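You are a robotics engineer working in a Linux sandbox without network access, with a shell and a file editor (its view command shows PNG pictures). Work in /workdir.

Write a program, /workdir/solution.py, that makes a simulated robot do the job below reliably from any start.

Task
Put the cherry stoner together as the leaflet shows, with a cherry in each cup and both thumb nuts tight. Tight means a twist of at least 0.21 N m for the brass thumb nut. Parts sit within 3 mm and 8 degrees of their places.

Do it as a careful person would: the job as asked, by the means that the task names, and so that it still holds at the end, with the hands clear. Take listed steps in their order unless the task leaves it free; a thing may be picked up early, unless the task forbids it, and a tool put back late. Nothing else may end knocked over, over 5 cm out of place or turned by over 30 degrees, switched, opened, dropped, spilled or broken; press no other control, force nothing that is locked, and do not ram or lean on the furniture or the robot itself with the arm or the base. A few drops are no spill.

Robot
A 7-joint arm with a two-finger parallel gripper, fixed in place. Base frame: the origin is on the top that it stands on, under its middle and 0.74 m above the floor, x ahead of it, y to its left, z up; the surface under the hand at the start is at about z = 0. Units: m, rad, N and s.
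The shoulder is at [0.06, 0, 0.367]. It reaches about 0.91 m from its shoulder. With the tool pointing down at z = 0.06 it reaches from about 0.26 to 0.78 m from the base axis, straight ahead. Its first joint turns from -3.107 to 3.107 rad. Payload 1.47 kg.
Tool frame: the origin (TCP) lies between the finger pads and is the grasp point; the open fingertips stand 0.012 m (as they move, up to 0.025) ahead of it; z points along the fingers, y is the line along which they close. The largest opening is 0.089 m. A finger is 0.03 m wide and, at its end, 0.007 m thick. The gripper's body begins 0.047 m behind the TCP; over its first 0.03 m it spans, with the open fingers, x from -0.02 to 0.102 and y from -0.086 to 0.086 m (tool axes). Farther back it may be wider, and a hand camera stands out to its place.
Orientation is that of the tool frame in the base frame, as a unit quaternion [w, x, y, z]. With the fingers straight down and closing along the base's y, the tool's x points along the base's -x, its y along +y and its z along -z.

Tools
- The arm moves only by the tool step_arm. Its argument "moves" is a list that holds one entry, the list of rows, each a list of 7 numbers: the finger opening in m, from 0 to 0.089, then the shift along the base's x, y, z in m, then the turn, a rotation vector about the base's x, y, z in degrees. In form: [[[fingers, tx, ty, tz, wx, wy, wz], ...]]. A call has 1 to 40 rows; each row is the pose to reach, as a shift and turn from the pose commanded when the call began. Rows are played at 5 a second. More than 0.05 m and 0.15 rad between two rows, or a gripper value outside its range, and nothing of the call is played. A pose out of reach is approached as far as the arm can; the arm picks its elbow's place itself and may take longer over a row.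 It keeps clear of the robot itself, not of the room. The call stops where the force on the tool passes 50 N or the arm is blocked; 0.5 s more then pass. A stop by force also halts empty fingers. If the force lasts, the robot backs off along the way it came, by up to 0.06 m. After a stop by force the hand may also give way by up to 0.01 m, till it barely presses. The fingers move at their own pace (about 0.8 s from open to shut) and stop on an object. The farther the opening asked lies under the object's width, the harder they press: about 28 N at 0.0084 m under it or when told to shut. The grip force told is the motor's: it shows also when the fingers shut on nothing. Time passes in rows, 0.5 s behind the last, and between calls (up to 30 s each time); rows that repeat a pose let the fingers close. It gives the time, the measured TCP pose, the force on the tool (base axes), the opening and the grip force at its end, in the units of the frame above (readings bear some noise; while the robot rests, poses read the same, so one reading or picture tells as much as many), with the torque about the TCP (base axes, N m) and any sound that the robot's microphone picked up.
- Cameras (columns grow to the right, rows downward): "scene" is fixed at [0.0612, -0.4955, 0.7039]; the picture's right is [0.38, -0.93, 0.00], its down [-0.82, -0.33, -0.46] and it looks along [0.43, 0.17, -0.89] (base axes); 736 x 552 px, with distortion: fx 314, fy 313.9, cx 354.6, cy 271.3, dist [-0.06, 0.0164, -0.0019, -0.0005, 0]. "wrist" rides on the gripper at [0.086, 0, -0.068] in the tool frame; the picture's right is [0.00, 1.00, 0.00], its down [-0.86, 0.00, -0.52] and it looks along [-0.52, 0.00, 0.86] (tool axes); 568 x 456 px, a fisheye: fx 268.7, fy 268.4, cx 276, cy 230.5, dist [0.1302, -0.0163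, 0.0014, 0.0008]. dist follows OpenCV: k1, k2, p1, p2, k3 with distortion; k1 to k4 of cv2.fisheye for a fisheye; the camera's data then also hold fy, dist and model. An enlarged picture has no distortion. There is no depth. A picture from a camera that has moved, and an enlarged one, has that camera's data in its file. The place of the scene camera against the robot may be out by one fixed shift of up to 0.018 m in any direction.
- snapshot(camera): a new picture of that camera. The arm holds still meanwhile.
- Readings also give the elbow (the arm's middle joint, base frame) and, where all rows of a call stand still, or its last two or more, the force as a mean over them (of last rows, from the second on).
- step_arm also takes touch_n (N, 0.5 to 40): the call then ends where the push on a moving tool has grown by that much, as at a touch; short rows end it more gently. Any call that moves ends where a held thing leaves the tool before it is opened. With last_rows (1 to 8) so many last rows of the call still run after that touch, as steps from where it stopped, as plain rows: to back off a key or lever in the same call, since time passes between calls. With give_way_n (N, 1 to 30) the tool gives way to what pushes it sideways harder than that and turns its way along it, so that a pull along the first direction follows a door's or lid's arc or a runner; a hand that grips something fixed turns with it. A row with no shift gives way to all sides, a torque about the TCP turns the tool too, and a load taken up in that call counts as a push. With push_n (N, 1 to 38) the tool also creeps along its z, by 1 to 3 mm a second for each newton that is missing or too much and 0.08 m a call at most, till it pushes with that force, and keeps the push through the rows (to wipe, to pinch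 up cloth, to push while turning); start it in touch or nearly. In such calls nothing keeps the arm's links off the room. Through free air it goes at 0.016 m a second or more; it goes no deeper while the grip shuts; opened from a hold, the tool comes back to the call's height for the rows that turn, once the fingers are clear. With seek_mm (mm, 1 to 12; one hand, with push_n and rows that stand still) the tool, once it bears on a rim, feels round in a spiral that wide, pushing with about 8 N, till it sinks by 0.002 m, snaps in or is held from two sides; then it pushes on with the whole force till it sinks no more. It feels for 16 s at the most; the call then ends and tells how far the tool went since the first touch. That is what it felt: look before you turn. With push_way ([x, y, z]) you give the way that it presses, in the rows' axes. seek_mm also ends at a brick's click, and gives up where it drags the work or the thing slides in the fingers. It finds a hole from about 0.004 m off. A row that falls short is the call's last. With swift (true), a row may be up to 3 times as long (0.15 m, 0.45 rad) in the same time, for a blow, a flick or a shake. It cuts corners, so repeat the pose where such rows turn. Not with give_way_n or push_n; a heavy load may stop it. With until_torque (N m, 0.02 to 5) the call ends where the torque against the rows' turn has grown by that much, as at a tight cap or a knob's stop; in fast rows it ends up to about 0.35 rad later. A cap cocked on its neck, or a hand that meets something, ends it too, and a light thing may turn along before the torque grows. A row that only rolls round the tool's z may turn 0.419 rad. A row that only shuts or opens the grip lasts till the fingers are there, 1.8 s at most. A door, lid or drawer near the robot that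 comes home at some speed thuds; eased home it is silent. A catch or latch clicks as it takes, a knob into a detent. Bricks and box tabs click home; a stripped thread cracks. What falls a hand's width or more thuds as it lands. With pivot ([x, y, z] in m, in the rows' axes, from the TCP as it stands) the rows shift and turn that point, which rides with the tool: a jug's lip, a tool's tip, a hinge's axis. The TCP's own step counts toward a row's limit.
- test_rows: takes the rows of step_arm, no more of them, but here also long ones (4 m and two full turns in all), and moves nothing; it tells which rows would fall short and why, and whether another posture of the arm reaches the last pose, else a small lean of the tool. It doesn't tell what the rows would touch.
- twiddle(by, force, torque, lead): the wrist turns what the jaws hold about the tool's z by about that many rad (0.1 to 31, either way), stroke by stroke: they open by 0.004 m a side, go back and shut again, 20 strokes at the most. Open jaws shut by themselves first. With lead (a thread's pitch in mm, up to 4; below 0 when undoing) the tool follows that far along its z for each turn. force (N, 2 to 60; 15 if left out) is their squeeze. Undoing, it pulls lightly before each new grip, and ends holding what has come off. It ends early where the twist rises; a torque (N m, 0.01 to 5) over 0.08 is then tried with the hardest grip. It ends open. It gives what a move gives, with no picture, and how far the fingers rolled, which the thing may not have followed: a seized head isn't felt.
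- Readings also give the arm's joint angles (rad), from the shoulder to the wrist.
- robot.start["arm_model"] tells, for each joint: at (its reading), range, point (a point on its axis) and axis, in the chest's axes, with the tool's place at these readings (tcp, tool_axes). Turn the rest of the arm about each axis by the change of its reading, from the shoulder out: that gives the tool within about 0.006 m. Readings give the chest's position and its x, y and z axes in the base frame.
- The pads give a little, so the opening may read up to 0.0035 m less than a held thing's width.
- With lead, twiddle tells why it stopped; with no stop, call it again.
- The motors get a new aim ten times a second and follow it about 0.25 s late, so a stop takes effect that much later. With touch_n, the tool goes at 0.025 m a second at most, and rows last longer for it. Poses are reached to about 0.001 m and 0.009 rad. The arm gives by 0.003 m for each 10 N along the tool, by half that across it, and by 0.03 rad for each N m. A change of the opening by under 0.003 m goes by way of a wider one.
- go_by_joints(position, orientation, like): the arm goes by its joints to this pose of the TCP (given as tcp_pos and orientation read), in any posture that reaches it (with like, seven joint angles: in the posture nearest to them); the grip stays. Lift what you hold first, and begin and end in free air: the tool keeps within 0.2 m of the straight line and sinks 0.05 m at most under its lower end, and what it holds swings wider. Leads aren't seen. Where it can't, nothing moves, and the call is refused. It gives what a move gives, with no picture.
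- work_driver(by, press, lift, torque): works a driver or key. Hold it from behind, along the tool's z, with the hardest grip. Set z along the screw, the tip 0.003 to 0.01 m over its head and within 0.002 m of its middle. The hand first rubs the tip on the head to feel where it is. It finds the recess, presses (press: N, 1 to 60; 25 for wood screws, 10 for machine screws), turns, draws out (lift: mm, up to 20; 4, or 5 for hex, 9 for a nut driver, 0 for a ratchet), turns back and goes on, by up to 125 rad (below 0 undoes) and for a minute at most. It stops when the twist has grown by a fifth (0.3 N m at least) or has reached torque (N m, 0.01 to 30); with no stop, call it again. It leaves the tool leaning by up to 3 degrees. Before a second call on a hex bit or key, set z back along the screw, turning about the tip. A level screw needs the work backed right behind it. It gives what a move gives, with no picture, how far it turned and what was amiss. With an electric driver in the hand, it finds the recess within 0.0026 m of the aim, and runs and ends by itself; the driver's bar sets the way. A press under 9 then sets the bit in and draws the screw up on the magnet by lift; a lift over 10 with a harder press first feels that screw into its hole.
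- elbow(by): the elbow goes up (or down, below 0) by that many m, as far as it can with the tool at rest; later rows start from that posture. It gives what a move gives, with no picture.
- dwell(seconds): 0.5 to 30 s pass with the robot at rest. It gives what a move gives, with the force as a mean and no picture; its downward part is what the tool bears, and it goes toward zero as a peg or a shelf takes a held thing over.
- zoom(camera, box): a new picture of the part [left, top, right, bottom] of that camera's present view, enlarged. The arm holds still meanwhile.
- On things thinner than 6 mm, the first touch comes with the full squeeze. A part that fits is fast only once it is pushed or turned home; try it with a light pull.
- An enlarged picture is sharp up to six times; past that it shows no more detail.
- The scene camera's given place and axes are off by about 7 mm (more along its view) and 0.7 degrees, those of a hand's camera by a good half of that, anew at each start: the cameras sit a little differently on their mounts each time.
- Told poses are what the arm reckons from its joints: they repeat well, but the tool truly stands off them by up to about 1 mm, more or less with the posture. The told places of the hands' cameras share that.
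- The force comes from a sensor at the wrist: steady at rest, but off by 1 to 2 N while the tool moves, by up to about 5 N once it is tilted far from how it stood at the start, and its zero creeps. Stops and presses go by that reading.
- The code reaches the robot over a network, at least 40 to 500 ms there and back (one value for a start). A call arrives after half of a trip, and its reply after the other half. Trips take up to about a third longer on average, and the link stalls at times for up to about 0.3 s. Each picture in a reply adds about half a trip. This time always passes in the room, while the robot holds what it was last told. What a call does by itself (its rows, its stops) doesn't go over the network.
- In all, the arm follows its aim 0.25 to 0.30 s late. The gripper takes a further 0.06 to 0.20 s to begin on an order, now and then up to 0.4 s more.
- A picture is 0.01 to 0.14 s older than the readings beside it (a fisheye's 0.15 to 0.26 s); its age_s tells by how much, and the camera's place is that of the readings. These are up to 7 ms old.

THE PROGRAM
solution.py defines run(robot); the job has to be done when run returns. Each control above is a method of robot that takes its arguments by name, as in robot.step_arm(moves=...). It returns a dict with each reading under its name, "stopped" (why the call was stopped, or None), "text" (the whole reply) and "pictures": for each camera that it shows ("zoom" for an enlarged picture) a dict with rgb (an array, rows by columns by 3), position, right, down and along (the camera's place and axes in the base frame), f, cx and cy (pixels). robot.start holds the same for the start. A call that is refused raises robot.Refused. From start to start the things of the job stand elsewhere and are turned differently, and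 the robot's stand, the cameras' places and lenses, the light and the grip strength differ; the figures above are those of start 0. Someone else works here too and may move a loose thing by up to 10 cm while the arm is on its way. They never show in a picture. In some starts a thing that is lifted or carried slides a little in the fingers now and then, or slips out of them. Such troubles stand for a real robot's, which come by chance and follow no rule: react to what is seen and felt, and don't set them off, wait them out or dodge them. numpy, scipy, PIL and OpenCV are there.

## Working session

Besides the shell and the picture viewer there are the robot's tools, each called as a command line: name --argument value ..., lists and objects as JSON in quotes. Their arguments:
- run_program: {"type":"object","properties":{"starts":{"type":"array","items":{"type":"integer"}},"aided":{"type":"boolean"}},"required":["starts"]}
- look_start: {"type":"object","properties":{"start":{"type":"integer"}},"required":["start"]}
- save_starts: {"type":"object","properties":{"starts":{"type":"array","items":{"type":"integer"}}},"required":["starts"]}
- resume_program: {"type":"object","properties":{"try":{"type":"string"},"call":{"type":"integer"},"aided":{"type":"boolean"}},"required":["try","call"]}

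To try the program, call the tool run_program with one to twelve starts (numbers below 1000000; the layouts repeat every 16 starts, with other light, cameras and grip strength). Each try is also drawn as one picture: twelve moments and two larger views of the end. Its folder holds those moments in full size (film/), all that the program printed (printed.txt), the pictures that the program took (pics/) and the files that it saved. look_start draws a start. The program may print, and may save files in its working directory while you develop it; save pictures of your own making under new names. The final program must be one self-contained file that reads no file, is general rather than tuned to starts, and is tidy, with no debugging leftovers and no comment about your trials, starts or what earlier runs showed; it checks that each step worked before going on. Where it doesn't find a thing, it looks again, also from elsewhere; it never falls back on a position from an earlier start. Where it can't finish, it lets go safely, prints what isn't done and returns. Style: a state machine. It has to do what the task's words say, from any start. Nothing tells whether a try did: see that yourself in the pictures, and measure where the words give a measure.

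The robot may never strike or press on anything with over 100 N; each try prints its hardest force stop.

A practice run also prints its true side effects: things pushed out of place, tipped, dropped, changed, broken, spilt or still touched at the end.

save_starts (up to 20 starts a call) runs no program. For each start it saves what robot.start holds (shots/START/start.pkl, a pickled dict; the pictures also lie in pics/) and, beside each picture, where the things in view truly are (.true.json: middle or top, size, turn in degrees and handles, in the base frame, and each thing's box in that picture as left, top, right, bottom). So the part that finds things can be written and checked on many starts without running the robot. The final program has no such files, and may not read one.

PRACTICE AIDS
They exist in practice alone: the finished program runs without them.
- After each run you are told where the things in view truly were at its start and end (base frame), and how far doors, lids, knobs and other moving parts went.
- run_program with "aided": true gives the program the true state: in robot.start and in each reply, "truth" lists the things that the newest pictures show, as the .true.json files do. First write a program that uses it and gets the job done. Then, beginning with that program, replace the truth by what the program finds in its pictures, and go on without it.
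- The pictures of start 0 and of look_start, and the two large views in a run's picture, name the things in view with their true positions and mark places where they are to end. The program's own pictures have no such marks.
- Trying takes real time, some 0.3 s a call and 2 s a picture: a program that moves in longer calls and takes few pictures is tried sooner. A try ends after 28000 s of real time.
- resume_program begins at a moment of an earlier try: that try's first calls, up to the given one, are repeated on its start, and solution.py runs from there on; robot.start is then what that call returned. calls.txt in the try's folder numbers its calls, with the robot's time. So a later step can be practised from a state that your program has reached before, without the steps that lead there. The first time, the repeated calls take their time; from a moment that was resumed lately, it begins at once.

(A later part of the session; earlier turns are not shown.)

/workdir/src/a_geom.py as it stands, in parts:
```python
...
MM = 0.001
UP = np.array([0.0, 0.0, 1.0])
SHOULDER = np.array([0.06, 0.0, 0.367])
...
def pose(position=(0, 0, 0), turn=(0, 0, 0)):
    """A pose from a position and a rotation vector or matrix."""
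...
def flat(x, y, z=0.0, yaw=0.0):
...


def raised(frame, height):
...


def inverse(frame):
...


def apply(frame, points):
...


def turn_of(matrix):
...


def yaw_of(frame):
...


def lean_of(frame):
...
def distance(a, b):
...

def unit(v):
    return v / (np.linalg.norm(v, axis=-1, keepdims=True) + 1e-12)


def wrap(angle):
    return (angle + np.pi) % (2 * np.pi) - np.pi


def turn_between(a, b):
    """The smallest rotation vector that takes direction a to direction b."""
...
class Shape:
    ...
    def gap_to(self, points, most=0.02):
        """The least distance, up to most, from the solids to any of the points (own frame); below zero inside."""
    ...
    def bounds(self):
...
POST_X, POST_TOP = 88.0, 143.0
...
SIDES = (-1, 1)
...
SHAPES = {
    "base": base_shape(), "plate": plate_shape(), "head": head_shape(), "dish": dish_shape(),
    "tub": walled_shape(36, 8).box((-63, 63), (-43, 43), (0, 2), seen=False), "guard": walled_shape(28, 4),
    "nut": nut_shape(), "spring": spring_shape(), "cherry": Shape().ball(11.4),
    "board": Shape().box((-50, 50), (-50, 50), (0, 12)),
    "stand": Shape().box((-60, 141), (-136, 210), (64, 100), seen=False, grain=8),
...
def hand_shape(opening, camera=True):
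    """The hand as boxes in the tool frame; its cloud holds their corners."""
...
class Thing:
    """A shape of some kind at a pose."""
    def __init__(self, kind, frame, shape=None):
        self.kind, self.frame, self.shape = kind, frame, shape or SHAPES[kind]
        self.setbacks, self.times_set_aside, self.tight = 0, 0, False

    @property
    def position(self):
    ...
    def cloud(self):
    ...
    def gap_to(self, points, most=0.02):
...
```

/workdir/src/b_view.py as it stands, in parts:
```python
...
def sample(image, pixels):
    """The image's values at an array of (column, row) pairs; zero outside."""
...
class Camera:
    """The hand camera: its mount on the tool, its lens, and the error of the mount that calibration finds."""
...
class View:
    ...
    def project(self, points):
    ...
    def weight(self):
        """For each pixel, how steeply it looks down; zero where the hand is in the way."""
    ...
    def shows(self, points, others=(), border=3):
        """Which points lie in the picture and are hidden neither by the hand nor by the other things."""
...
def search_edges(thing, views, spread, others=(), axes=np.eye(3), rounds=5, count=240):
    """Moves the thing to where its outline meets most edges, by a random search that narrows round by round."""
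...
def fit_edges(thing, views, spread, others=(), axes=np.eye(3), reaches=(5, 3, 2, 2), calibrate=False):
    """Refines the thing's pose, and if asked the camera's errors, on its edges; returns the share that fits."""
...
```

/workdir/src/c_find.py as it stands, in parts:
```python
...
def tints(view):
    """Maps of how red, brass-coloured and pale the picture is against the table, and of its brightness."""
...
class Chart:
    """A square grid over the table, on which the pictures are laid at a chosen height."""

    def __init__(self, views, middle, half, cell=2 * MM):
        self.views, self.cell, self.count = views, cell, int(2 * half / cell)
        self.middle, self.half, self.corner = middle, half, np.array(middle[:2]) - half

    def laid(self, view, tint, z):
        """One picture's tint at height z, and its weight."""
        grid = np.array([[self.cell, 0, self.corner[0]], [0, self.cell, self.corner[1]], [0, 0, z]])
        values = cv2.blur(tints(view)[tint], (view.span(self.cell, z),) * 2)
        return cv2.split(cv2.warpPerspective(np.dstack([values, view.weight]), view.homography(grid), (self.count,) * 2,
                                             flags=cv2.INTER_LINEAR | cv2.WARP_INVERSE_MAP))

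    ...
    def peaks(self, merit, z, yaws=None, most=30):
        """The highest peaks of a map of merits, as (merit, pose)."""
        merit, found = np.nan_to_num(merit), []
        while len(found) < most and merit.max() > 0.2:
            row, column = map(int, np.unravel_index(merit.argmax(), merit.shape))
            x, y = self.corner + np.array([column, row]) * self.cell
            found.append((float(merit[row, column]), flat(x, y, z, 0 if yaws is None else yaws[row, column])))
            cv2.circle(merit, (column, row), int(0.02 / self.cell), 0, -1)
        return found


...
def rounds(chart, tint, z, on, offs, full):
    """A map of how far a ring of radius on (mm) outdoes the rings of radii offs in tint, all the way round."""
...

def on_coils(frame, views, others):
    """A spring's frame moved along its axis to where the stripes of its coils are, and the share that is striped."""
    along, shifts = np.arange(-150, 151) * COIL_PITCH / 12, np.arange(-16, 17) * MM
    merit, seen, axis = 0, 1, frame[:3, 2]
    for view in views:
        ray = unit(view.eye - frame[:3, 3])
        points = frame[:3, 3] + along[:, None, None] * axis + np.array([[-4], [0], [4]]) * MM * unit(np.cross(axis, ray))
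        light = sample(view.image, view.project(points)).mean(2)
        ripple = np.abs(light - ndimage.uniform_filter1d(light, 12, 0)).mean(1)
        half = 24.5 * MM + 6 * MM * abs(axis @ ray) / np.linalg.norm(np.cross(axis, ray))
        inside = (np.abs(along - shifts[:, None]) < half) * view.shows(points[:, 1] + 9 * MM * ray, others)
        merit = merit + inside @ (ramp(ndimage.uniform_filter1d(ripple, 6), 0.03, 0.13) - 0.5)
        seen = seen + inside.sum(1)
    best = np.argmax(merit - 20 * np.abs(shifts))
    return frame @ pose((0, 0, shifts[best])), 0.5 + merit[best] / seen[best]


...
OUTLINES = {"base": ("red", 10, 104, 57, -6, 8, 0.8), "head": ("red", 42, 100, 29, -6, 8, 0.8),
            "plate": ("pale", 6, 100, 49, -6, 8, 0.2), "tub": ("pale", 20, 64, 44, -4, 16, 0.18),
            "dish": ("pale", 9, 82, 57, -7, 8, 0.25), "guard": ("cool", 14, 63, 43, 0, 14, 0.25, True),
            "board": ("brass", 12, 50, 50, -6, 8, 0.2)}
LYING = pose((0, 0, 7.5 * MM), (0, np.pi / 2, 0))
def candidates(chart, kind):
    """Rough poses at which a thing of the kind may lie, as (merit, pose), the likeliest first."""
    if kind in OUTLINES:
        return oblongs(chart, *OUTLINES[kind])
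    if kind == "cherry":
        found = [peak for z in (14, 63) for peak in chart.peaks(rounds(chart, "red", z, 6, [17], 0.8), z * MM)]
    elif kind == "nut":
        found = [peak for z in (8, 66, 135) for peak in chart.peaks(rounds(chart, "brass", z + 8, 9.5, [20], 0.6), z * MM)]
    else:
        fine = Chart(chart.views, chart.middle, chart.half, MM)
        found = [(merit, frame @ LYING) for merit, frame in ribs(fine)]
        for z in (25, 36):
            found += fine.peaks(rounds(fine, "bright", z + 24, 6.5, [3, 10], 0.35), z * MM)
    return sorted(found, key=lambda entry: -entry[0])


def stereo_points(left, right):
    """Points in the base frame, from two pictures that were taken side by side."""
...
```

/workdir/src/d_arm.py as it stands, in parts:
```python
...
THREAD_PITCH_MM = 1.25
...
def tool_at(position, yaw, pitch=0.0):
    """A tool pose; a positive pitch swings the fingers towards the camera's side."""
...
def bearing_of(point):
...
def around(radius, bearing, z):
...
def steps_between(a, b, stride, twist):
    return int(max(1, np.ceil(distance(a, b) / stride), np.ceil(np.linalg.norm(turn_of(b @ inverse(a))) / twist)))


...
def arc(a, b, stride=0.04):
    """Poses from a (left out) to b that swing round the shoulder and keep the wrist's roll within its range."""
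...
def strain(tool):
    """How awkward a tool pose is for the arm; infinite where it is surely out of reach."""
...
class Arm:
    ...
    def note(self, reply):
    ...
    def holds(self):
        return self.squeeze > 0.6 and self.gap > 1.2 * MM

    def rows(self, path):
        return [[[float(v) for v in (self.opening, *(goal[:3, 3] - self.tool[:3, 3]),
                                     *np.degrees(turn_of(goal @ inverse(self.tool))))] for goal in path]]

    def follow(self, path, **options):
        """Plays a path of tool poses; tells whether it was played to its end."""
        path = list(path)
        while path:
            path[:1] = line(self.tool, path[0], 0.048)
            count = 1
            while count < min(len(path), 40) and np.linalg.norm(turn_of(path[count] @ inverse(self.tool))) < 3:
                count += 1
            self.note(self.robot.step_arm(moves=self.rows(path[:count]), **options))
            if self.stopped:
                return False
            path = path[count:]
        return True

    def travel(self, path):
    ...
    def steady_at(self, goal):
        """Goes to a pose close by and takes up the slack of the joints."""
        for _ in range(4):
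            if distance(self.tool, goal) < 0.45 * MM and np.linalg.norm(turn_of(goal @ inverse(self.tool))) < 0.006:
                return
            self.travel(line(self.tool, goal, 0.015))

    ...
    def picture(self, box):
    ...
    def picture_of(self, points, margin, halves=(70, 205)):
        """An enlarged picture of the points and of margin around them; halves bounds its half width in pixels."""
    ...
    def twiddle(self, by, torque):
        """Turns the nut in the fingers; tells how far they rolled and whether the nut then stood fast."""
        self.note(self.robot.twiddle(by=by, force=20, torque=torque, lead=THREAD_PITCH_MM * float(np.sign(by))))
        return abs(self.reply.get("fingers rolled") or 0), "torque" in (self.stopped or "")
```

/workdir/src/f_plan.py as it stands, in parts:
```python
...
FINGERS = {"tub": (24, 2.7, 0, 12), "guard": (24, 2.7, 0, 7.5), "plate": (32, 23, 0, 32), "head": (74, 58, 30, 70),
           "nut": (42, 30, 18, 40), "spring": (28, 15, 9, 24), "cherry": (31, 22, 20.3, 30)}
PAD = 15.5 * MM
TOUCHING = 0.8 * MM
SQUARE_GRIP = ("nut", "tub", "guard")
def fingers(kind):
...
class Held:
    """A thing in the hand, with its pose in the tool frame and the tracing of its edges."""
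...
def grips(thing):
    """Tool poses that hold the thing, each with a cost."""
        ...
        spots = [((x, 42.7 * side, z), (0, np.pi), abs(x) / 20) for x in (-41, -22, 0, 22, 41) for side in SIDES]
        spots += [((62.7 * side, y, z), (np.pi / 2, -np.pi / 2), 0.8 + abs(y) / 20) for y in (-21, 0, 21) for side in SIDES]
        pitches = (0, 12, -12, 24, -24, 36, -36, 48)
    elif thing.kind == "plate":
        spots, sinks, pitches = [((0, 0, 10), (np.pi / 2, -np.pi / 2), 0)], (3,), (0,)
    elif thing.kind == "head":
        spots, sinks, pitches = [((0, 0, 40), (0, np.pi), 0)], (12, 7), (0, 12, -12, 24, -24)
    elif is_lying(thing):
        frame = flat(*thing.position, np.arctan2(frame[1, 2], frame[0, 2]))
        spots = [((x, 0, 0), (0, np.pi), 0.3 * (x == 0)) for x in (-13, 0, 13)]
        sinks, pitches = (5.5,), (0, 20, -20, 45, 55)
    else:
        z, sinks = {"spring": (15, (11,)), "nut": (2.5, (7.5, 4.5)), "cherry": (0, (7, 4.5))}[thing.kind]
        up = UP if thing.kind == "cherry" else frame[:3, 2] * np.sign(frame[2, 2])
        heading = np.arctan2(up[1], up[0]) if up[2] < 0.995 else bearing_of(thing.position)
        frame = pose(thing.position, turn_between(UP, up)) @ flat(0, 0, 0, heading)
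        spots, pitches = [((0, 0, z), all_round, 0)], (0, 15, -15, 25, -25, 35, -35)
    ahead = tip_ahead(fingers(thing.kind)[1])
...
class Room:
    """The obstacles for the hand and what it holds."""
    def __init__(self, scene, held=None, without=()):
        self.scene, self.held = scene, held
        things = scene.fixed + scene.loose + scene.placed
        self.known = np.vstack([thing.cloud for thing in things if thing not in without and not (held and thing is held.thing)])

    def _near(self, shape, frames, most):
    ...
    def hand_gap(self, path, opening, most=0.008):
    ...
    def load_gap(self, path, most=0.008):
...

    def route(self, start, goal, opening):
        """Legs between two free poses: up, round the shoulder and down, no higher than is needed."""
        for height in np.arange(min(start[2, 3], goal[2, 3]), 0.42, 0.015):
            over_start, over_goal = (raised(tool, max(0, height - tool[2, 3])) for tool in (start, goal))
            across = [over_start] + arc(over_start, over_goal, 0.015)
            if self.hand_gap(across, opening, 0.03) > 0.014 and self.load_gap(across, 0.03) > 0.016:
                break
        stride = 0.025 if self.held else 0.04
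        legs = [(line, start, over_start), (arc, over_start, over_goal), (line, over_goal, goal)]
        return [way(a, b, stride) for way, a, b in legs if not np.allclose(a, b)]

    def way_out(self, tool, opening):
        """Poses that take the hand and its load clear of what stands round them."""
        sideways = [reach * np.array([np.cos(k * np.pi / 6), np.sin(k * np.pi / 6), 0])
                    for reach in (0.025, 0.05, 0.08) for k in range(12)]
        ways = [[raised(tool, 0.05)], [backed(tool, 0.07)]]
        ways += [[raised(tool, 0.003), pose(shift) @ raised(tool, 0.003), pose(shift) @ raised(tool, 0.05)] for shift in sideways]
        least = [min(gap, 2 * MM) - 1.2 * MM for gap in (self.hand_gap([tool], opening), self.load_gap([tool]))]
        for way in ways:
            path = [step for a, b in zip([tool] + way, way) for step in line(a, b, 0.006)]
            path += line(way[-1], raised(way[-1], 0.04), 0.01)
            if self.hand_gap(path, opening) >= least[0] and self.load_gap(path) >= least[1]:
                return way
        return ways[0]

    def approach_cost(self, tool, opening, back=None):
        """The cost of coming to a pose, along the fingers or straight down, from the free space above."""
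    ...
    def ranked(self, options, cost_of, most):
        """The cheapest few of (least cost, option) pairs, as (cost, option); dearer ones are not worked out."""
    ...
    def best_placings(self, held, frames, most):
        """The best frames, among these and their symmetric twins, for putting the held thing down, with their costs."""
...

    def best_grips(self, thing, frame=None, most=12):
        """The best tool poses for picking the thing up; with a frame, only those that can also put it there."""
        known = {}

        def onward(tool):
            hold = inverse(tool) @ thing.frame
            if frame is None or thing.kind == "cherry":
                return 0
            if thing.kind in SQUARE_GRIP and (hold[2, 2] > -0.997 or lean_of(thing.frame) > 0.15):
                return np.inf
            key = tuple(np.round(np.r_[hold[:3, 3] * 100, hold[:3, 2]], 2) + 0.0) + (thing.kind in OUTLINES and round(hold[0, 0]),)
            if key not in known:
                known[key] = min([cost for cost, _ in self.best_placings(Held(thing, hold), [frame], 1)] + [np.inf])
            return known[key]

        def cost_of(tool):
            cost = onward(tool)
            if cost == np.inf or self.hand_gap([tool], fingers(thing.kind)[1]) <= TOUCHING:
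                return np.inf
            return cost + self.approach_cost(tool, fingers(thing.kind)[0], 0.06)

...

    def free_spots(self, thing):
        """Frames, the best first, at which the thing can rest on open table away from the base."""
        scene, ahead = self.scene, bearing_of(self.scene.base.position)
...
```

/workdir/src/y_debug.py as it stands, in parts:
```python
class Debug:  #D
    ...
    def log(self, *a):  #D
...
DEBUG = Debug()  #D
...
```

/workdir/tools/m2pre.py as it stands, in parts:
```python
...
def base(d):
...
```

View /workdir/viz/a.png

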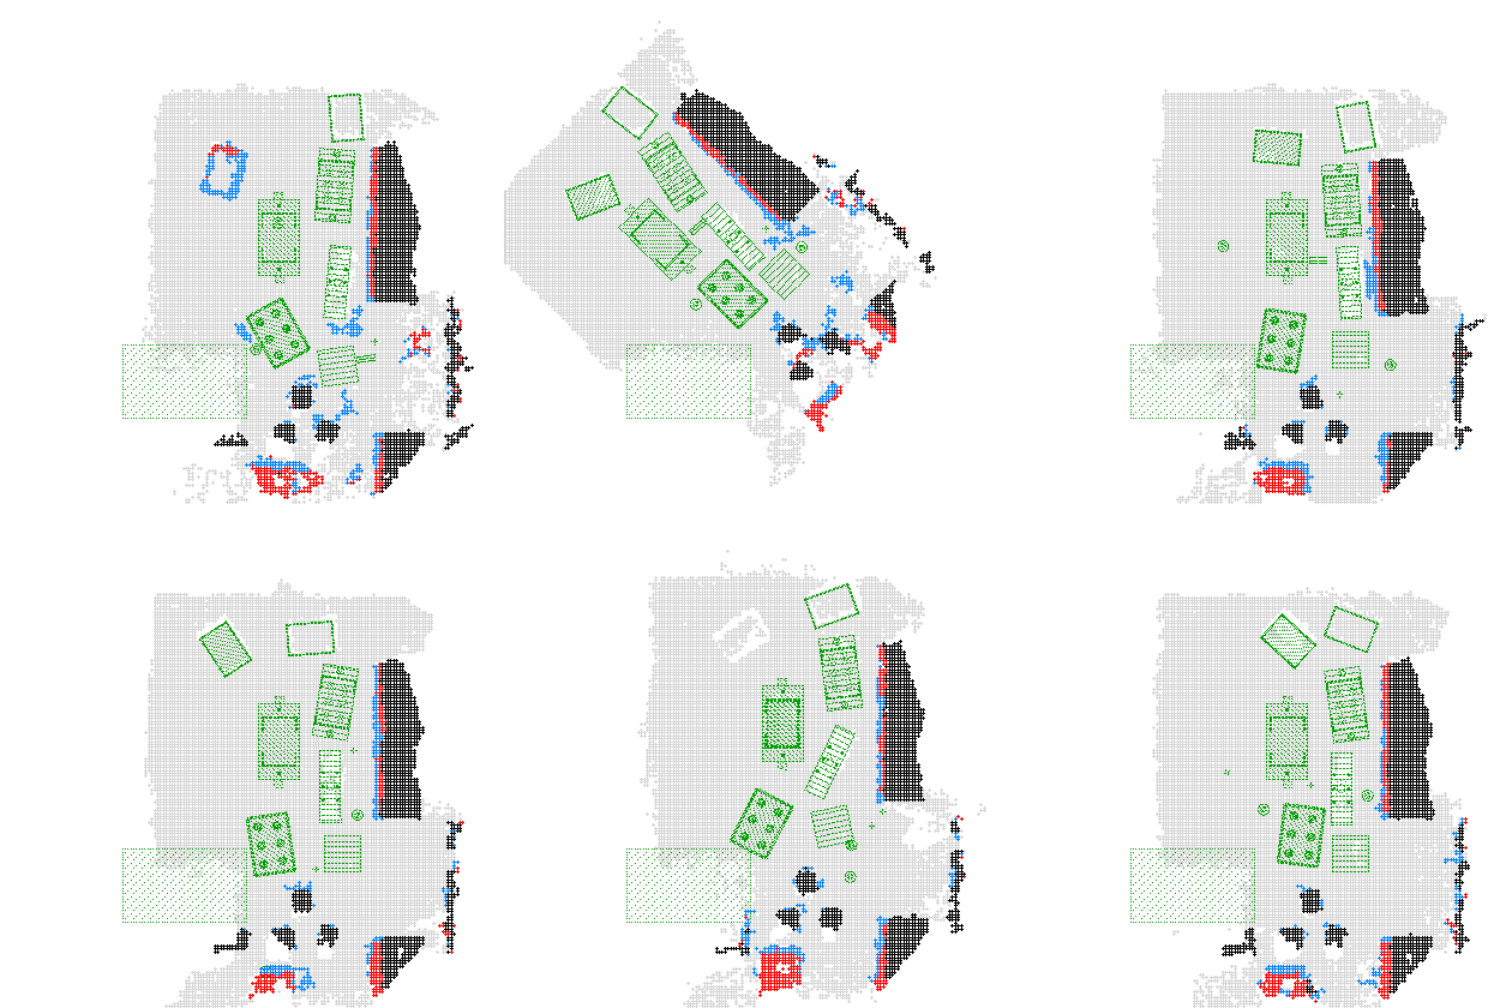

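```bash
cd /workdir && cp -r src /tmp/src_021 && python - <<'E'
import re
def sub(f,a,b,n=1):
    s=open(f).read(); assert s.count(a)>=1,(f,a); assert n!=1 or s.count(a)==1,(f,a,s.count(a)); open(f,'w').write(s.replace(a,b))
A,B,C,D,E,F,G=['src/'+x for x in ('a_geom.py','b_view.py','c_find.py','d_arm.py','e_scene.py','f_plan.py','g_machine.py')]
sub(A,'''def wrap(angle):
    return (angle + np.pi) % (2 * np.pi) - np.pi


''','')
sub(A,"        self.setbacks, self.times_set_aside, self.tight = 0, 0, False\n","        self.setbacks, self.times_set_aside, self.times_tightened, self.failed_grips = 0, 0, 0, []\n")
sub(A,'''def unit(v):''','''def angle_between(a, b):
    return float(np.linalg.norm(turn_of(b @ inverse(a))))


def unit(v):''')
# arm
sub(D,"np.ceil(np.linalg.norm(turn_of(b @ inverse(a))) / twist)","np.ceil(angle_between(a, b) / twist)")
sub(D,"np.linalg.norm(turn_of(path[count] @ inverse(self.tool))) < 3","angle_between(self.tool, path[count]) < 3")
sub(D,"np.linalg.norm(turn_of(goal @ inverse(self.tool))) < 0.006","angle_between(self.tool, goal) < 0.006")
sub(D,"self.squeeze > 0.6 and","self.squeeze > 0.4 and")
sub(D,'''        return [[[float(v) for v in (self.opening, *(goal[:3, 3] - self.tool[:3, 3]),
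                                     *np.degrees(turn_of(goal @ inverse(self.tool))))] for goal in path]]
''','''        rows, turn = [], np.zeros(3)
        for goal in path:
            short = turn_of(goal @ inverse(self.tool))
            turn = min((short, short - 2 * np.pi * unit(short)), key=lambda way: np.linalg.norm(way - turn))
            rows.append([float(v) for v in (self.opening, *(goal[:3, 3] - self.tool[:3, 3]), *np.degrees(turn))])
        return [rows]
''')
sub(D,'''        """Turns the nut in the fingers; tells how far they rolled and whether the nut then stood fast."""
        self.note(self.robot.twiddle(by=by, force=20, torque=torque, lead=THREAD_PITCH_MM * float(np.sign(by))))
        return abs(self.reply.get("fingers rolled") or 0), "torque" in (self.stopped or "")
''','''        """Turns the nut in the fingers; tells whether it stood fast against the torque."""
        self.note(self.robot.twiddle(by=by, force=20, torque=torque, lead=THREAD_PITCH_MM * float(np.sign(by))))
        DEBUG.log('  twiddle', by, torque, self.reply.get('fingers rolled'), (self.stopped or '')[-20:], self.tool[2, 3])  #D
        return "torque" in (self.stopped or "")
''')
# finding: a chart may lie on top of the stack
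sub(C,'''    def __init__(self, views, middle, half, cell=2 * MM):
        self.views, self.cell, self.count = views, cell, int(2 * half / cell)
''','''    def __init__(self, views, middle, half, cell=2 * MM):
        self.views, self.cell, self.count = views, cell, int(2 * half / cell)
''')
sub(C,'''"""A square grid over the table, on which the pictures are laid at a chosen height."""''','''"""A level, square grid round a point, on which the pictures are laid at a chosen height over that point."""''')
sub(C,"[0, self.cell, self.corner[1]], [0, 0, z]])\n","[0, self.cell, self.corner[1]], [0, 0, z]])\n")
sub(C,'''        """One picture's tint at height z, and its weight."""
''','''        """One picture's tint at height z, and its weight."""
        z += self.middle[2]
''')
sub(C,'''            found.append((float(merit[row, column]), flat(x, y, z, 0 if yaws is None else yaws[row, column])))
''','''            yaw = 0 if yaws is None else yaws[row, column]
            found.append((float(merit[row, column]), flat(x, y, z + self.middle[2], yaw)))
''')
sub(C,'''        found = [peak for z in (14, 63) for peak in chart.peaks(rounds(chart, "red", z, 6, [17], 0.8), z * MM)]
''','''        found = chart.peaks(rounds(chart, "red", 13, 6, [17], 0.8), 13 * MM)
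''')
sub(C,'''        found = [peak for z in (8, 66, 135) for peak in chart.peaks(rounds(chart, "brass", z + 8, 9.5, [20], 0.6), z * MM)]
''','''        found = chart.peaks(rounds(chart, "brass", 16, 9.5, [20], 0.6), 8 * MM)
''')
sub(C,'''def on_coils(frame, views, others):''','''def redness(centre, views):
    """How red the pictures are within a cherry's outline round centre."""
    return np.mean([sample(tints(view)["red"], view.project(centre + 0.7 * SHAPES["cherry"].cloud)) for view in views])


def on_coils(frame, views, others):''')
E
cat > src/e_scene.py <<'E'


# ---------------------------------------------------------------- what is where

PARTS = {"plate": 1, "head": 1, "guard": 1, "cherry": 6, "tub": 1, "nut": 2, "spring": 2}
LEAST_SHARE = {"base": 0.4, "plate": 0.5, "head": 0.55, "tub": 0.5, "guard": 0.58, "cherry": 0.33, "nut": 0.52,
               "spring": 0.38, "board": 0.72, "dish": 0.55}
SEATED_SHARE = 0.5
REST_HEIGHT = {"cherry": 10 * MM, "nut": 7.5 * MM, "spring": 24.9 * MM}
VOXEL = 8 * MM


def aimed(target, yaw, slant, reach):
    """A tool pose whose camera looks at the target from reach away, slanting towards yaw."""
    tool = tool_at((0, 0, 0), yaw, slant + 0.2)
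    eye = target - reach * np.array([np.sin(slant) * np.cos(yaw), np.sin(slant) * np.sin(yaw), -np.cos(slant)])
    return pose(eye - apply(tool, Camera.PLACE)) @ tool


def overlooking(target, reach, sideways):
    """A comfortable tool pose for a look at the target from above."""
    radius = np.hypot(*(target - SHOULDER)[:2])
    slant = np.arcsin(np.clip((radius - np.clip(radius + 0.03, 0.33, 1.0 - reach)) / reach, -0.7, 0.7))
    shift = sideways * np.cross(unit((target - SHOULDER) * (1, 1, 0)), UP)
    return pose(shift) @ aimed(target, bearing_of(target), slant, reach)


def is_lying(thing):
    return thing.kind == "spring" and abs(thing.frame[2, 2]) < 0.7


def at_rest(thing, others):
    """The frame at which the thing rests level on what lies under its middle."""
    rest, yaw, floor = flat(0, 0, REST_HEIGHT.get(thing.kind, 0)), yaw_of(thing.frame), 0.0
    if is_lying(thing):
        rest, yaw = LYING, np.arctan2(thing.frame[1, 2], thing.frame[0, 2])
    highest = max(13 * MM, thing.position[2] - rest[2, 3] + 7 * MM)
    for other in others:
        spot = apply(inverse(other.frame), thing.position)[:2]
        for low, high in other.shape.boxes:
            top = other.position[2] + high[2]
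            if np.all((low[:2] < spot) & (spot < high[:2])) and top < highest:
                floor = max(floor, top)
    return flat(*thing.position[:2], floor, yaw) @ rest


def leaning(thing):
    """Frames at which a thing that seems to rest level may in truth lean on a neighbour."""
    if is_lying(thing):
        return [raised(thing.frame, 5 * MM) @ pose(turn=(0, angle, 0)) for angle in (-0.5, -0.25, 0.25, 0.5)]
    if thing.kind in OUTLINES:
        length, width, _ = thing.shape.bounds[1]
        tips = [(rise, side * rise * way) for rise in (5 * MM, 11 * MM) for side in SIDES
                for way in np.diag([1 / width, 1 / length, 0])[:2]]
        return [thing.frame @ pose((0, 0, rise), tip) for rise, tip in tips]
    ways = [np.array([np.cos(k * np.pi / 4), np.sin(k * np.pi / 4), 0]) for k in range(8)]
    if thing.kind == "spring":
        top = pose(REST_HEIGHT["spring"] * UP)
        return [pose(thing.position - 2 * MM * UP) @ top @ pose(turn=angle * way) @ inverse(top)
                for angle in (0.3, 0.6) for way in ways]
    return [pose(thing.position + 4 * MM * UP, 0.42 * way) for way in ways if thing.kind == "nut"]


def clearance(thing, others):
    """How far the thing is from the others; below zero if it reaches into one."""
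    return min([0.02] + [other.gap_to(thing.cloud) for other in others if other.kind != "stand"])


def spread_of(thing, slack, level):
    """How far a thing's six coordinates may be off; a level thing keeps its height and lean."""
    size = np.linalg.norm(np.ptp(thing.shape.bounds, axis=0)) / 2
    lean = 0 if level or thing.kind == "cherry" else 0.4 * slack / size if thing.kind in OUTLINES else 0.12
    spin = slack / size if thing.kind in OUTLINES or is_lying(thing) else 0
    return np.array([slack, slack, 0 if level else slack, lean, lean, spin])


def best_fit(thing, starts, views, others, slack, level):
    """Fits the thing from each of the frames; returns the largest share of edges that fit, and its frame."""
    fits = []
    for start in starts:
        trial, likeness = Thing(thing.kind, start), 1.0
        search_edges(trial, views, spread_of(trial, slack, level), others, rounds=6)
        if is_lying(trial):
            trial.frame, likeness = on_coils(trial.frame, views, others)
        elif thing.kind == "cherry":
            likeness = redness(trial.position, views)
        share = fit_edges(trial, views, spread_of(trial, slack, level), others)
        fits.append((share * min(1.0, likeness / 0.5), trial.frame))
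    return max(fits, key=lambda fit: fit[0])


def settle(thing, views, others, slack):
    """Fits a thing that lies about slack from its frame, at rest unless it clearly is not; returns the share."""
    share, frame = best_fit(thing, [at_rest(thing, others)], views, others, slack, True)
    level = Thing(thing.kind, frame)
    gap = clearance(level, others)
    if thing.kind in PARTS and (share < 0.85 or gap < -2.5 * MM):
        starts = [thing.frame, frame] + (leaning(level) if gap < 0.012 else [])
        free_share, free = best_fit(thing, starts, views, others, slack, False)
        tipped = abs(free[:3, 2] @ frame[:3, 2]) < (0.98 if thing.kind in REST_HEIGHT else 0.999)
        if free_share > share + (0.08 if gap > -2.5 * MM else -0.05) and (tipped or distance(free, frame) > 4.5 * MM):
            share, frame = free_share, free
    thing.frame = frame
    return share


class Scene:
    """The things on the table, as far as the camera has seen them."""

    def __init__(self, arm):
        self.arm, self.base = arm, None
        self.fixed, self.loose, self.placed, self.disproved = [Thing("stand", np.eye(4))], [], [], []
        self.surface, self.clutter = np.zeros((0, 3)), np.zeros((0, 3))

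    @property
    def things(self):
        return self.fixed + self.loose + self.placed

    def others(self, thing, within=0.3):
        return [other for other in self.things if other is not thing and distance(other.frame, thing.frame) < within]

    def missing(self, kind):
        return PARTS.get(kind, 1) - sum(thing.kind == kind for thing in self.things)

    def strike(self, thing):
        """Forgets a loose thing that proved not to be where it was seen."""
        self.loose.remove(thing)
        self.disproved.append(thing)

    def floor_at(self, points):
        """The height of what the camera saw lowest near each point; infinite where it saw nothing."""
        nearby = cKDTree(self.surface[:, :2]).query_ball_point(np.asarray(points)[:, :2], 0.025)
        return np.array([np.percentile(self.surface[near, 2], 20) if len(near) > 6 else np.inf for near in nearby])

    def map_surface(self, pairs):
        """Keeps the small cubes in which the stereo pairs found a surface; low ones over bare table are no clutter."""
        cubes = [np.round(self.surface / VOXEL).astype(int)]
        for pair in pairs:
            points = stereo_points(*pair)
            points = points[(np.abs(points[:, 2] - 0.15) < 0.17) & (np.linalg.norm(points[:, :2], axis=1) < 1.1)]
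            keys = np.round(points / VOXEL + 200).astype(int) @ (400 ** 2, 400, 1)
            keys, counts = np.unique(keys, return_counts=True)
            cubes.append(np.transpose(np.unravel_index(keys[counts >= 12], (400,) * 3)) - 200)
        self.surface = np.unique(np.vstack(cubes), axis=0) * VOXEL
        table, above = cKDTree(self.surface[self.surface[:, 2] < 0.012, :2]), self.surface[self.surface[:, 2] > 0.02]
        solid = (above[:, 2] > 0.06) | (table.query_ball_point(above[:, :2], 0.012, return_length=True) < 4)
        self.clutter = above[cKDTree(above[solid, :2]).query(above[:, :2])[0] < 0.014]

    def tidy_clutter(self):
        """Drops from the clutter what the known things explain, and stray specks."""
        points = self.clutter[np.hypot(*(self.clutter - SHOULDER)[:, :2].T) > 0.13]
        known = np.vstack([thing.cloud for thing in self.things])
        points = points[cKDTree(known * (1, 1, 0.6)).query(points * (1, 1, 0.6))[0] > 0.018]
        if len(points):
            cells = np.round((points - points.min(0)) / VOXEL).astype(int)
            grid = np.zeros(cells.max(0) + 1, bool)
            grid[tuple(cells.T)] = True
            labels = ndimage.label(grid, np.ones((3, 3, 3)))[0][tuple(cells.T)]
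            points = points[np.bincount(labels)[labels] >= 25]
        self.clutter = points

    def on_posts(self, thing):
        """Whether a post goes through the thing."""
        holes = {"plate": (POST_X * MM, 0, 0), "head": (POST_X * MM, 0, 0.037), "spring": (0, 0, 0), "nut": (0, 0, 0)}
        if thing.kind not in holes or abs(thing.frame[2, 2]) < 0.9:
            return False
        x, y, z = apply(inverse(self.base.frame) @ thing.frame, holes[thing.kind])
        return np.hypot(abs(x) - POST_X * MM, y) < 5 * MM and z - REST_HEIGHT.get(thing.kind, 0) < (POST_TOP - 2) * MM

    def fits_in(self, thing):
        """Whether a thing could be there: on a post, or resting on the table or on another thing and inside none."""
        others = self.others(thing)
        gap = min(thing.cloud[:, 2].min() + 4 * MM, clearance(thing, others))
        rests = -3.5 * MM < gap < 9 * MM or self.on_posts(thing)
        return rests and all(distance(other.frame, thing.frame) > 8 * MM for other in others if other.kind != "base")

    def is_open(self, thing):
        """Whether the thing's rough place is neither taken nor under the clutter."""
        foot = thing.position[None] + 2 * MM * UP
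        if thing.kind in OUTLINES:
            return self.floor_at(foot)[0] < 0.06 and all(other.gap_to(foot) > 0 for other in self.others(thing))
        return self.floor_at(foot)[0] < (0.022 if distance(thing.frame, self.base.frame) > 0.17 else 0.2)

    def rough_places(self, chart, kind):
        """Where on the chart, or on top of the parts that are in place, a thing of the kind may be, with merits."""
        tops = {part.position[2] + part.shape.boxes[0][1, 2] for part in self.placed if part.shape.boxes}
        charts = [chart] + [Chart(chart.views, self.base.position + top * UP, 0.17) for top in tops if kind in PARTS]
        doubts = [thing.frame for thing in self.disproved if thing.kind == kind]
        return sorted([(merit - 0.2 * sum(distance(frame, doubt) < 0.02 for doubt in doubts), frame)
                       for chart in charts for merit, frame in candidates(chart, kind)], key=lambda entry: -entry[0])

    def identify(self, chart):
        """Looks on the chart for the missing things."""
        for kind in filter(self.missing, ("dish", "board", *PARTS)):
            found = []
            for merit, frame in self.rough_places(chart, kind):
                thing = Thing(kind, frame)
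                if merit < 0.33 or sum(score > merit + 0.75 for score, _ in found) >= self.missing(kind):
                    break
                views = [view for view in chart.views if view.shows(thing.position[None])[0]]
                taken = [other for other in self.things + [other for _, other in found] if other.kind == kind]
                if views and self.is_open(thing) and all(distance(frame, other.frame) > 0.012 for other in taken):
                    views.sort(key=lambda view: unit(thing.position - view.eye)[2])
                    share = settle(thing, views[:6], self.others(thing), 3 * MM)
                    DEBUG.log('  cand', kind, merit, share, thing.position, lean_of(thing.frame), self.fits_in(thing))  #D
                    if share >= LEAST_SHARE[kind] and self.fits_in(thing):
                        found.append((merit + share, thing))
            for _, thing in sorted(found, key=lambda entry: -entry[0]):
                if self.missing(kind) and self.fits_in(thing):
                    (self.loose if kind in PARTS else self.fixed).append(thing)
                    DEBUG.log('found', kind, thing.position, DEBUG.error(thing))  #D
        self.tidy_clutter()

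    def survey(self, wide):
        """Takes stereo pairs over the work area and looks for whatever is missing."""
        arm, views, ahead = self.arm, [], bearing_of(self.base.position)
        inner, outer = ((0.45, -0.1, -0.65, -1.2), (-1.15, -0.72, -0.3, 0.07, 0.44))
        if wide:
            inner, outer = (1.1, 0.7, 0.2, -0.4, -0.95, -1.5, -1.9), (-1.5, -0.95, -0.5, -0.1, 0.27, 0.65, 1.0)
        for radius, slant, turns, way in ((0.29, -0.08, inner, 1), (0.64, 0.21, outer, -1)):
            for turn in turns:
                near = 0.1 * (way < 0 and turn < -0.6)
                station = aimed(around(radius - near, ahead + turn, 0), ahead + turn, slant, 0.49)
                for side in SIDES:
                    self.move_to(station @ pose((0, side * way * 0.025, 0)))
                    views.append(arm.picture((126, 0, 426, 300)))
        if not len(self.surface):
            arm.camera.table_colour = np.median([view.image[::4, ::4].reshape(-1, 3) for view in views], (0, 1))
        self.map_surface(zip(views[::2], views[1::2]))
        self.identify(Chart(views, around(0.22, ahead, 0), 0.66))

    def search_near(self, place):
        """Looks from several sides round a place for the missing things."""
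        views, place = [], place * (1, 1, 0)
        for sideways in (-0.11, 0.11):
            for outward in (-0.06, 0.06)[::int(np.sign(sideways))]:
                target = place + outward * unit((place - SHOULDER) * (1, 1, 0))
                self.move_to(overlooking(target, 0.38, sideways))
                views.append(self.arm.picture_of(place[None], 0.19))
        for things in (self.fixed, self.loose):
            things[:] = [thing for thing in things if thing.kind in ("stand", "base")
                         or np.linalg.norm((thing.position - place)[:2]) > 0.15 or self.refit(thing, views)]
        self.identify(Chart(views, place, 0.25))

    def refit(self, thing, views):
        """Measures a known thing anew; tells whether the pictures show it."""
        trials = [Thing(thing.kind, thing.frame)]
        shares = [settle(trials[0], views, self.others(thing), 2.5 * MM)]
        if thing.kind in OUTLINES and shares[0] < 0.75:
            nearby = candidates(Chart(views, thing.position, 0.17), thing.kind)[:2]
            trials += [Thing(thing.kind, frame) for _, frame in nearby]
            trials += [Thing(thing.kind, thing.frame @ flat(x * 5 * MM, y * 5 * MM)) for x in SIDES for y in SIDES]
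            shares += [settle(trial, views, self.others(thing), 3 * MM) - 0.05 for trial in trials[1:]]
        if max(shares) >= LEAST_SHARE[thing.kind]:
            thing.frame = trials[np.argmax(shares)].frame
        DEBUG.log('  fit', thing.kind, np.array(shares).round(2), thing.position, DEBUG.error(thing))  #D
        return max(shares) >= LEAST_SHARE[thing.kind]

    def seating(self, thing, goal, views):
        """Measures a part that should be seated at goal; tells whether the pictures show it, and whether seated."""
        others, starts = self.others(Thing(thing.kind, goal)), [goal, raised(goal, 6 * MM)]
        others = [other for other in others if other is not thing]
        if thing.kind in OUTLINES:
            starts += leaning(Thing(thing.kind, goal))[:4]
        seated = best_fit(thing, [goal], views, others, MM, True)
        free = best_fit(thing, starts, views, others, 1.5 * MM, False)
        if max(seated[0], free[0]) < 0.68 and thing.kind in OUTLINES:
            starts = [start @ flat(x * 5 * MM, y * 5 * MM) for start in starts for x in SIDES for y in SIDES]
            free = best_fit(thing, [free[1]] + starts, views, others, 3 * MM, False)
        share, frame = free if free[0] > seated[0] + 0.1 else seated
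        shift, lean = frame[:3, 3] - goal[:3, 3], np.arccos(min(1, abs(frame[2, 2])))
        aside, rise = np.hypot(*shift[:2]), abs(shift[2])
        if thing.kind == "cherry":
            right = aside < 4 * MM and rise < 6 * MM
        elif thing.kind in OUTLINES:
            right = aside < 2.6 * MM and rise + lean * thing.shape.bounds[1, 1] < 3.2 * MM and lean < 0.06
        else:
            right = aside < 2.6 * MM and rise < 3.2 * MM and lean < 0.2
        shown = share >= SEATED_SHARE
        thing.frame = frame if shown else goal
        DEBUG.log('  sits', thing.kind, shown and right, 'seated', seated[0], 'free', free[0], (free[1] - goal)[:3, 3] * 1000, np.degrees(lean_of(free[1])), DEBUG.error(thing))  #D
        return shown, shown and right

    def look_at(self, points):
        """Two close pictures of some points, from either side."""
        views, middle = [], (points.min(0) + points.max(0)) / 2
        stations = [overlooking(middle * (1, 1, 0.6), 0.33, sideways) for sideways in (-0.1, 0.1)]
        for station in sorted(stations, key=lambda station: distance(station, self.arm.tool)):
            self.move_to(station)
            views.append(self.arm.picture_of(points, 0.025))
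        return views

    def move_to(self, goal):
        """Takes the empty hand to a free pose."""
        for leg in Room(self).route(self.arm.tool, goal, self.arm.opening):
            self.arm.travel(leg)
E
python - <<'E'
def sub(f,a,b,n=1):
    s=open(f).read(); assert s.count(a)==1,(f,a,s.count(a)); open(f,'w').write(s.replace(a,b))
F='/workdir/src/f_plan.py'
sub(F,'"cherry": (31, 22, 20.3, 30)}','"cherry": (31, 22, 17.6, 30)}')
sub(F,'''        frame = flat(*thing.position, np.arctan2(frame[1, 2], frame[0, 2]))
''','''        along, across = frame[:3, 2], unit(np.cross(UP, frame[:3, 2]))
        frame = pose(thing.position, np.c_[along, across, np.cross(along, across)])
''')
sub(F,'''        things = scene.fixed + scene.loose + scene.placed
        self.known = np.vstack([thing.cloud for thing in things if thing not in without and not (held and thing is held.thing)])
''','''        without = [held.thing] if held else without
        self.known = np.vstack([thing.cloud for thing in scene.things if thing not in without])
''')
a=open(F).read(); i=a.index('    def route('); j=a.index('    def way_out(')
a=a[:i]+'''    def is_clear(self, path, opening):
        """Whether the hand and its load keep a wide berth along the path."""
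        lowest = min(apply(tool, hand_shape(opening).cloud)[:, 2].min() for tool in path)
        return lowest > 0.02 and self.hand_gap(path, opening, 0.03) > 0.014 and self.load_gap(path, 0.03) > 0.016

    def route(self, start, goal, opening):
        """Legs between two free poses: up, round the shoulder and down, no higher than is needed."""
        for height in np.arange(min(start[2, 3], goal[2, 3], 0.41), 0.42, 0.015):
            over_start, over_goal = (raised(tool, max(0, height - tool[2, 3])) for tool in (start, goal))
            if self.is_clear([over_start] + arc(over_start, over_goal, 0.015), opening):
                break
        stride = 0.025 if self.held else 0.04
        legs = [(line, start, over_start), (arc, over_start, over_goal), (line, over_goal, goal)]
        return [way(a, b, stride) for way, a, b in legs if not np.allclose(a, b)]

    def low_route(self, start, goal, opening):
        """A route that rises only where it has to, so that a load that slips has not far to fall."""
        corners, here = [start], start
        while here[2, 3] < goal[2, 3]:
            level = [here] + arc(here, raised(goal, here[2, 3] - goal[2, 3]), 0.015)
            free = list(itertools.takewhile(lambda tool: self.is_clear([tool], opening), level))
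            if len(free) > 4:
                corners += [here, free[-1]]
                here = free[-1]
            here = raised(here, 0.012)
        legs = [arc(a, b, 0.025) for a, b in zip(corners, corners[1:]) if not np.allclose(a, b)]
        return legs + self.route(corners[-1], goal, opening)

'''+a[j:]
i=a.index('    def best_grips('); j=a.index('    def free_spots(')
a=a[:i]+'''    def best_grips(self, thing, goals=(), most=12):
        """The best tool poses for picking the thing up; with goals, only those that can also put it at one of them."""
        known = {}

        def onward(tool):
            hold = inverse(tool) @ thing.frame
            if not goals or thing.kind == "cherry":
                return 0
            if thing.kind in SQUARE_GRIP and (hold[2, 2] > -0.997 or lean_of(thing.frame) > 0.15):
                return np.inf
            key = (*np.round(np.r_[hold[:3, 3] * 100, hold[:3, 2]], 2), thing.kind in OUTLINES and round(hold[0, 0]))
            if key not in known:
                known[key] = min([cost for cost, _ in self.best_placings(Held(thing, hold), goals, 1)] + [np.inf])
            return known[key]

        def cost_of(tool):
            cost = onward(tool)
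            if cost == np.inf or self.hand_gap([tool], fingers(thing.kind)[1]) <= TOUCHING:
                return np.inf
            cost += 4 * sum(distance(tool, old) < 0.012 and angle_between(tool, old) < 0.4 for old in thing.failed_grips)
            return cost + self.approach_cost(tool, fingers(thing.kind)[0], 0.06)

        options = [(cost + strain(tool), tool) for tool, cost in grips(thing)]
        return [tool for _, tool in self.ranked(options, cost_of, most)]

'''+a[j:]
open(F,'w').write(a)
E
```

```text
(no output)
```

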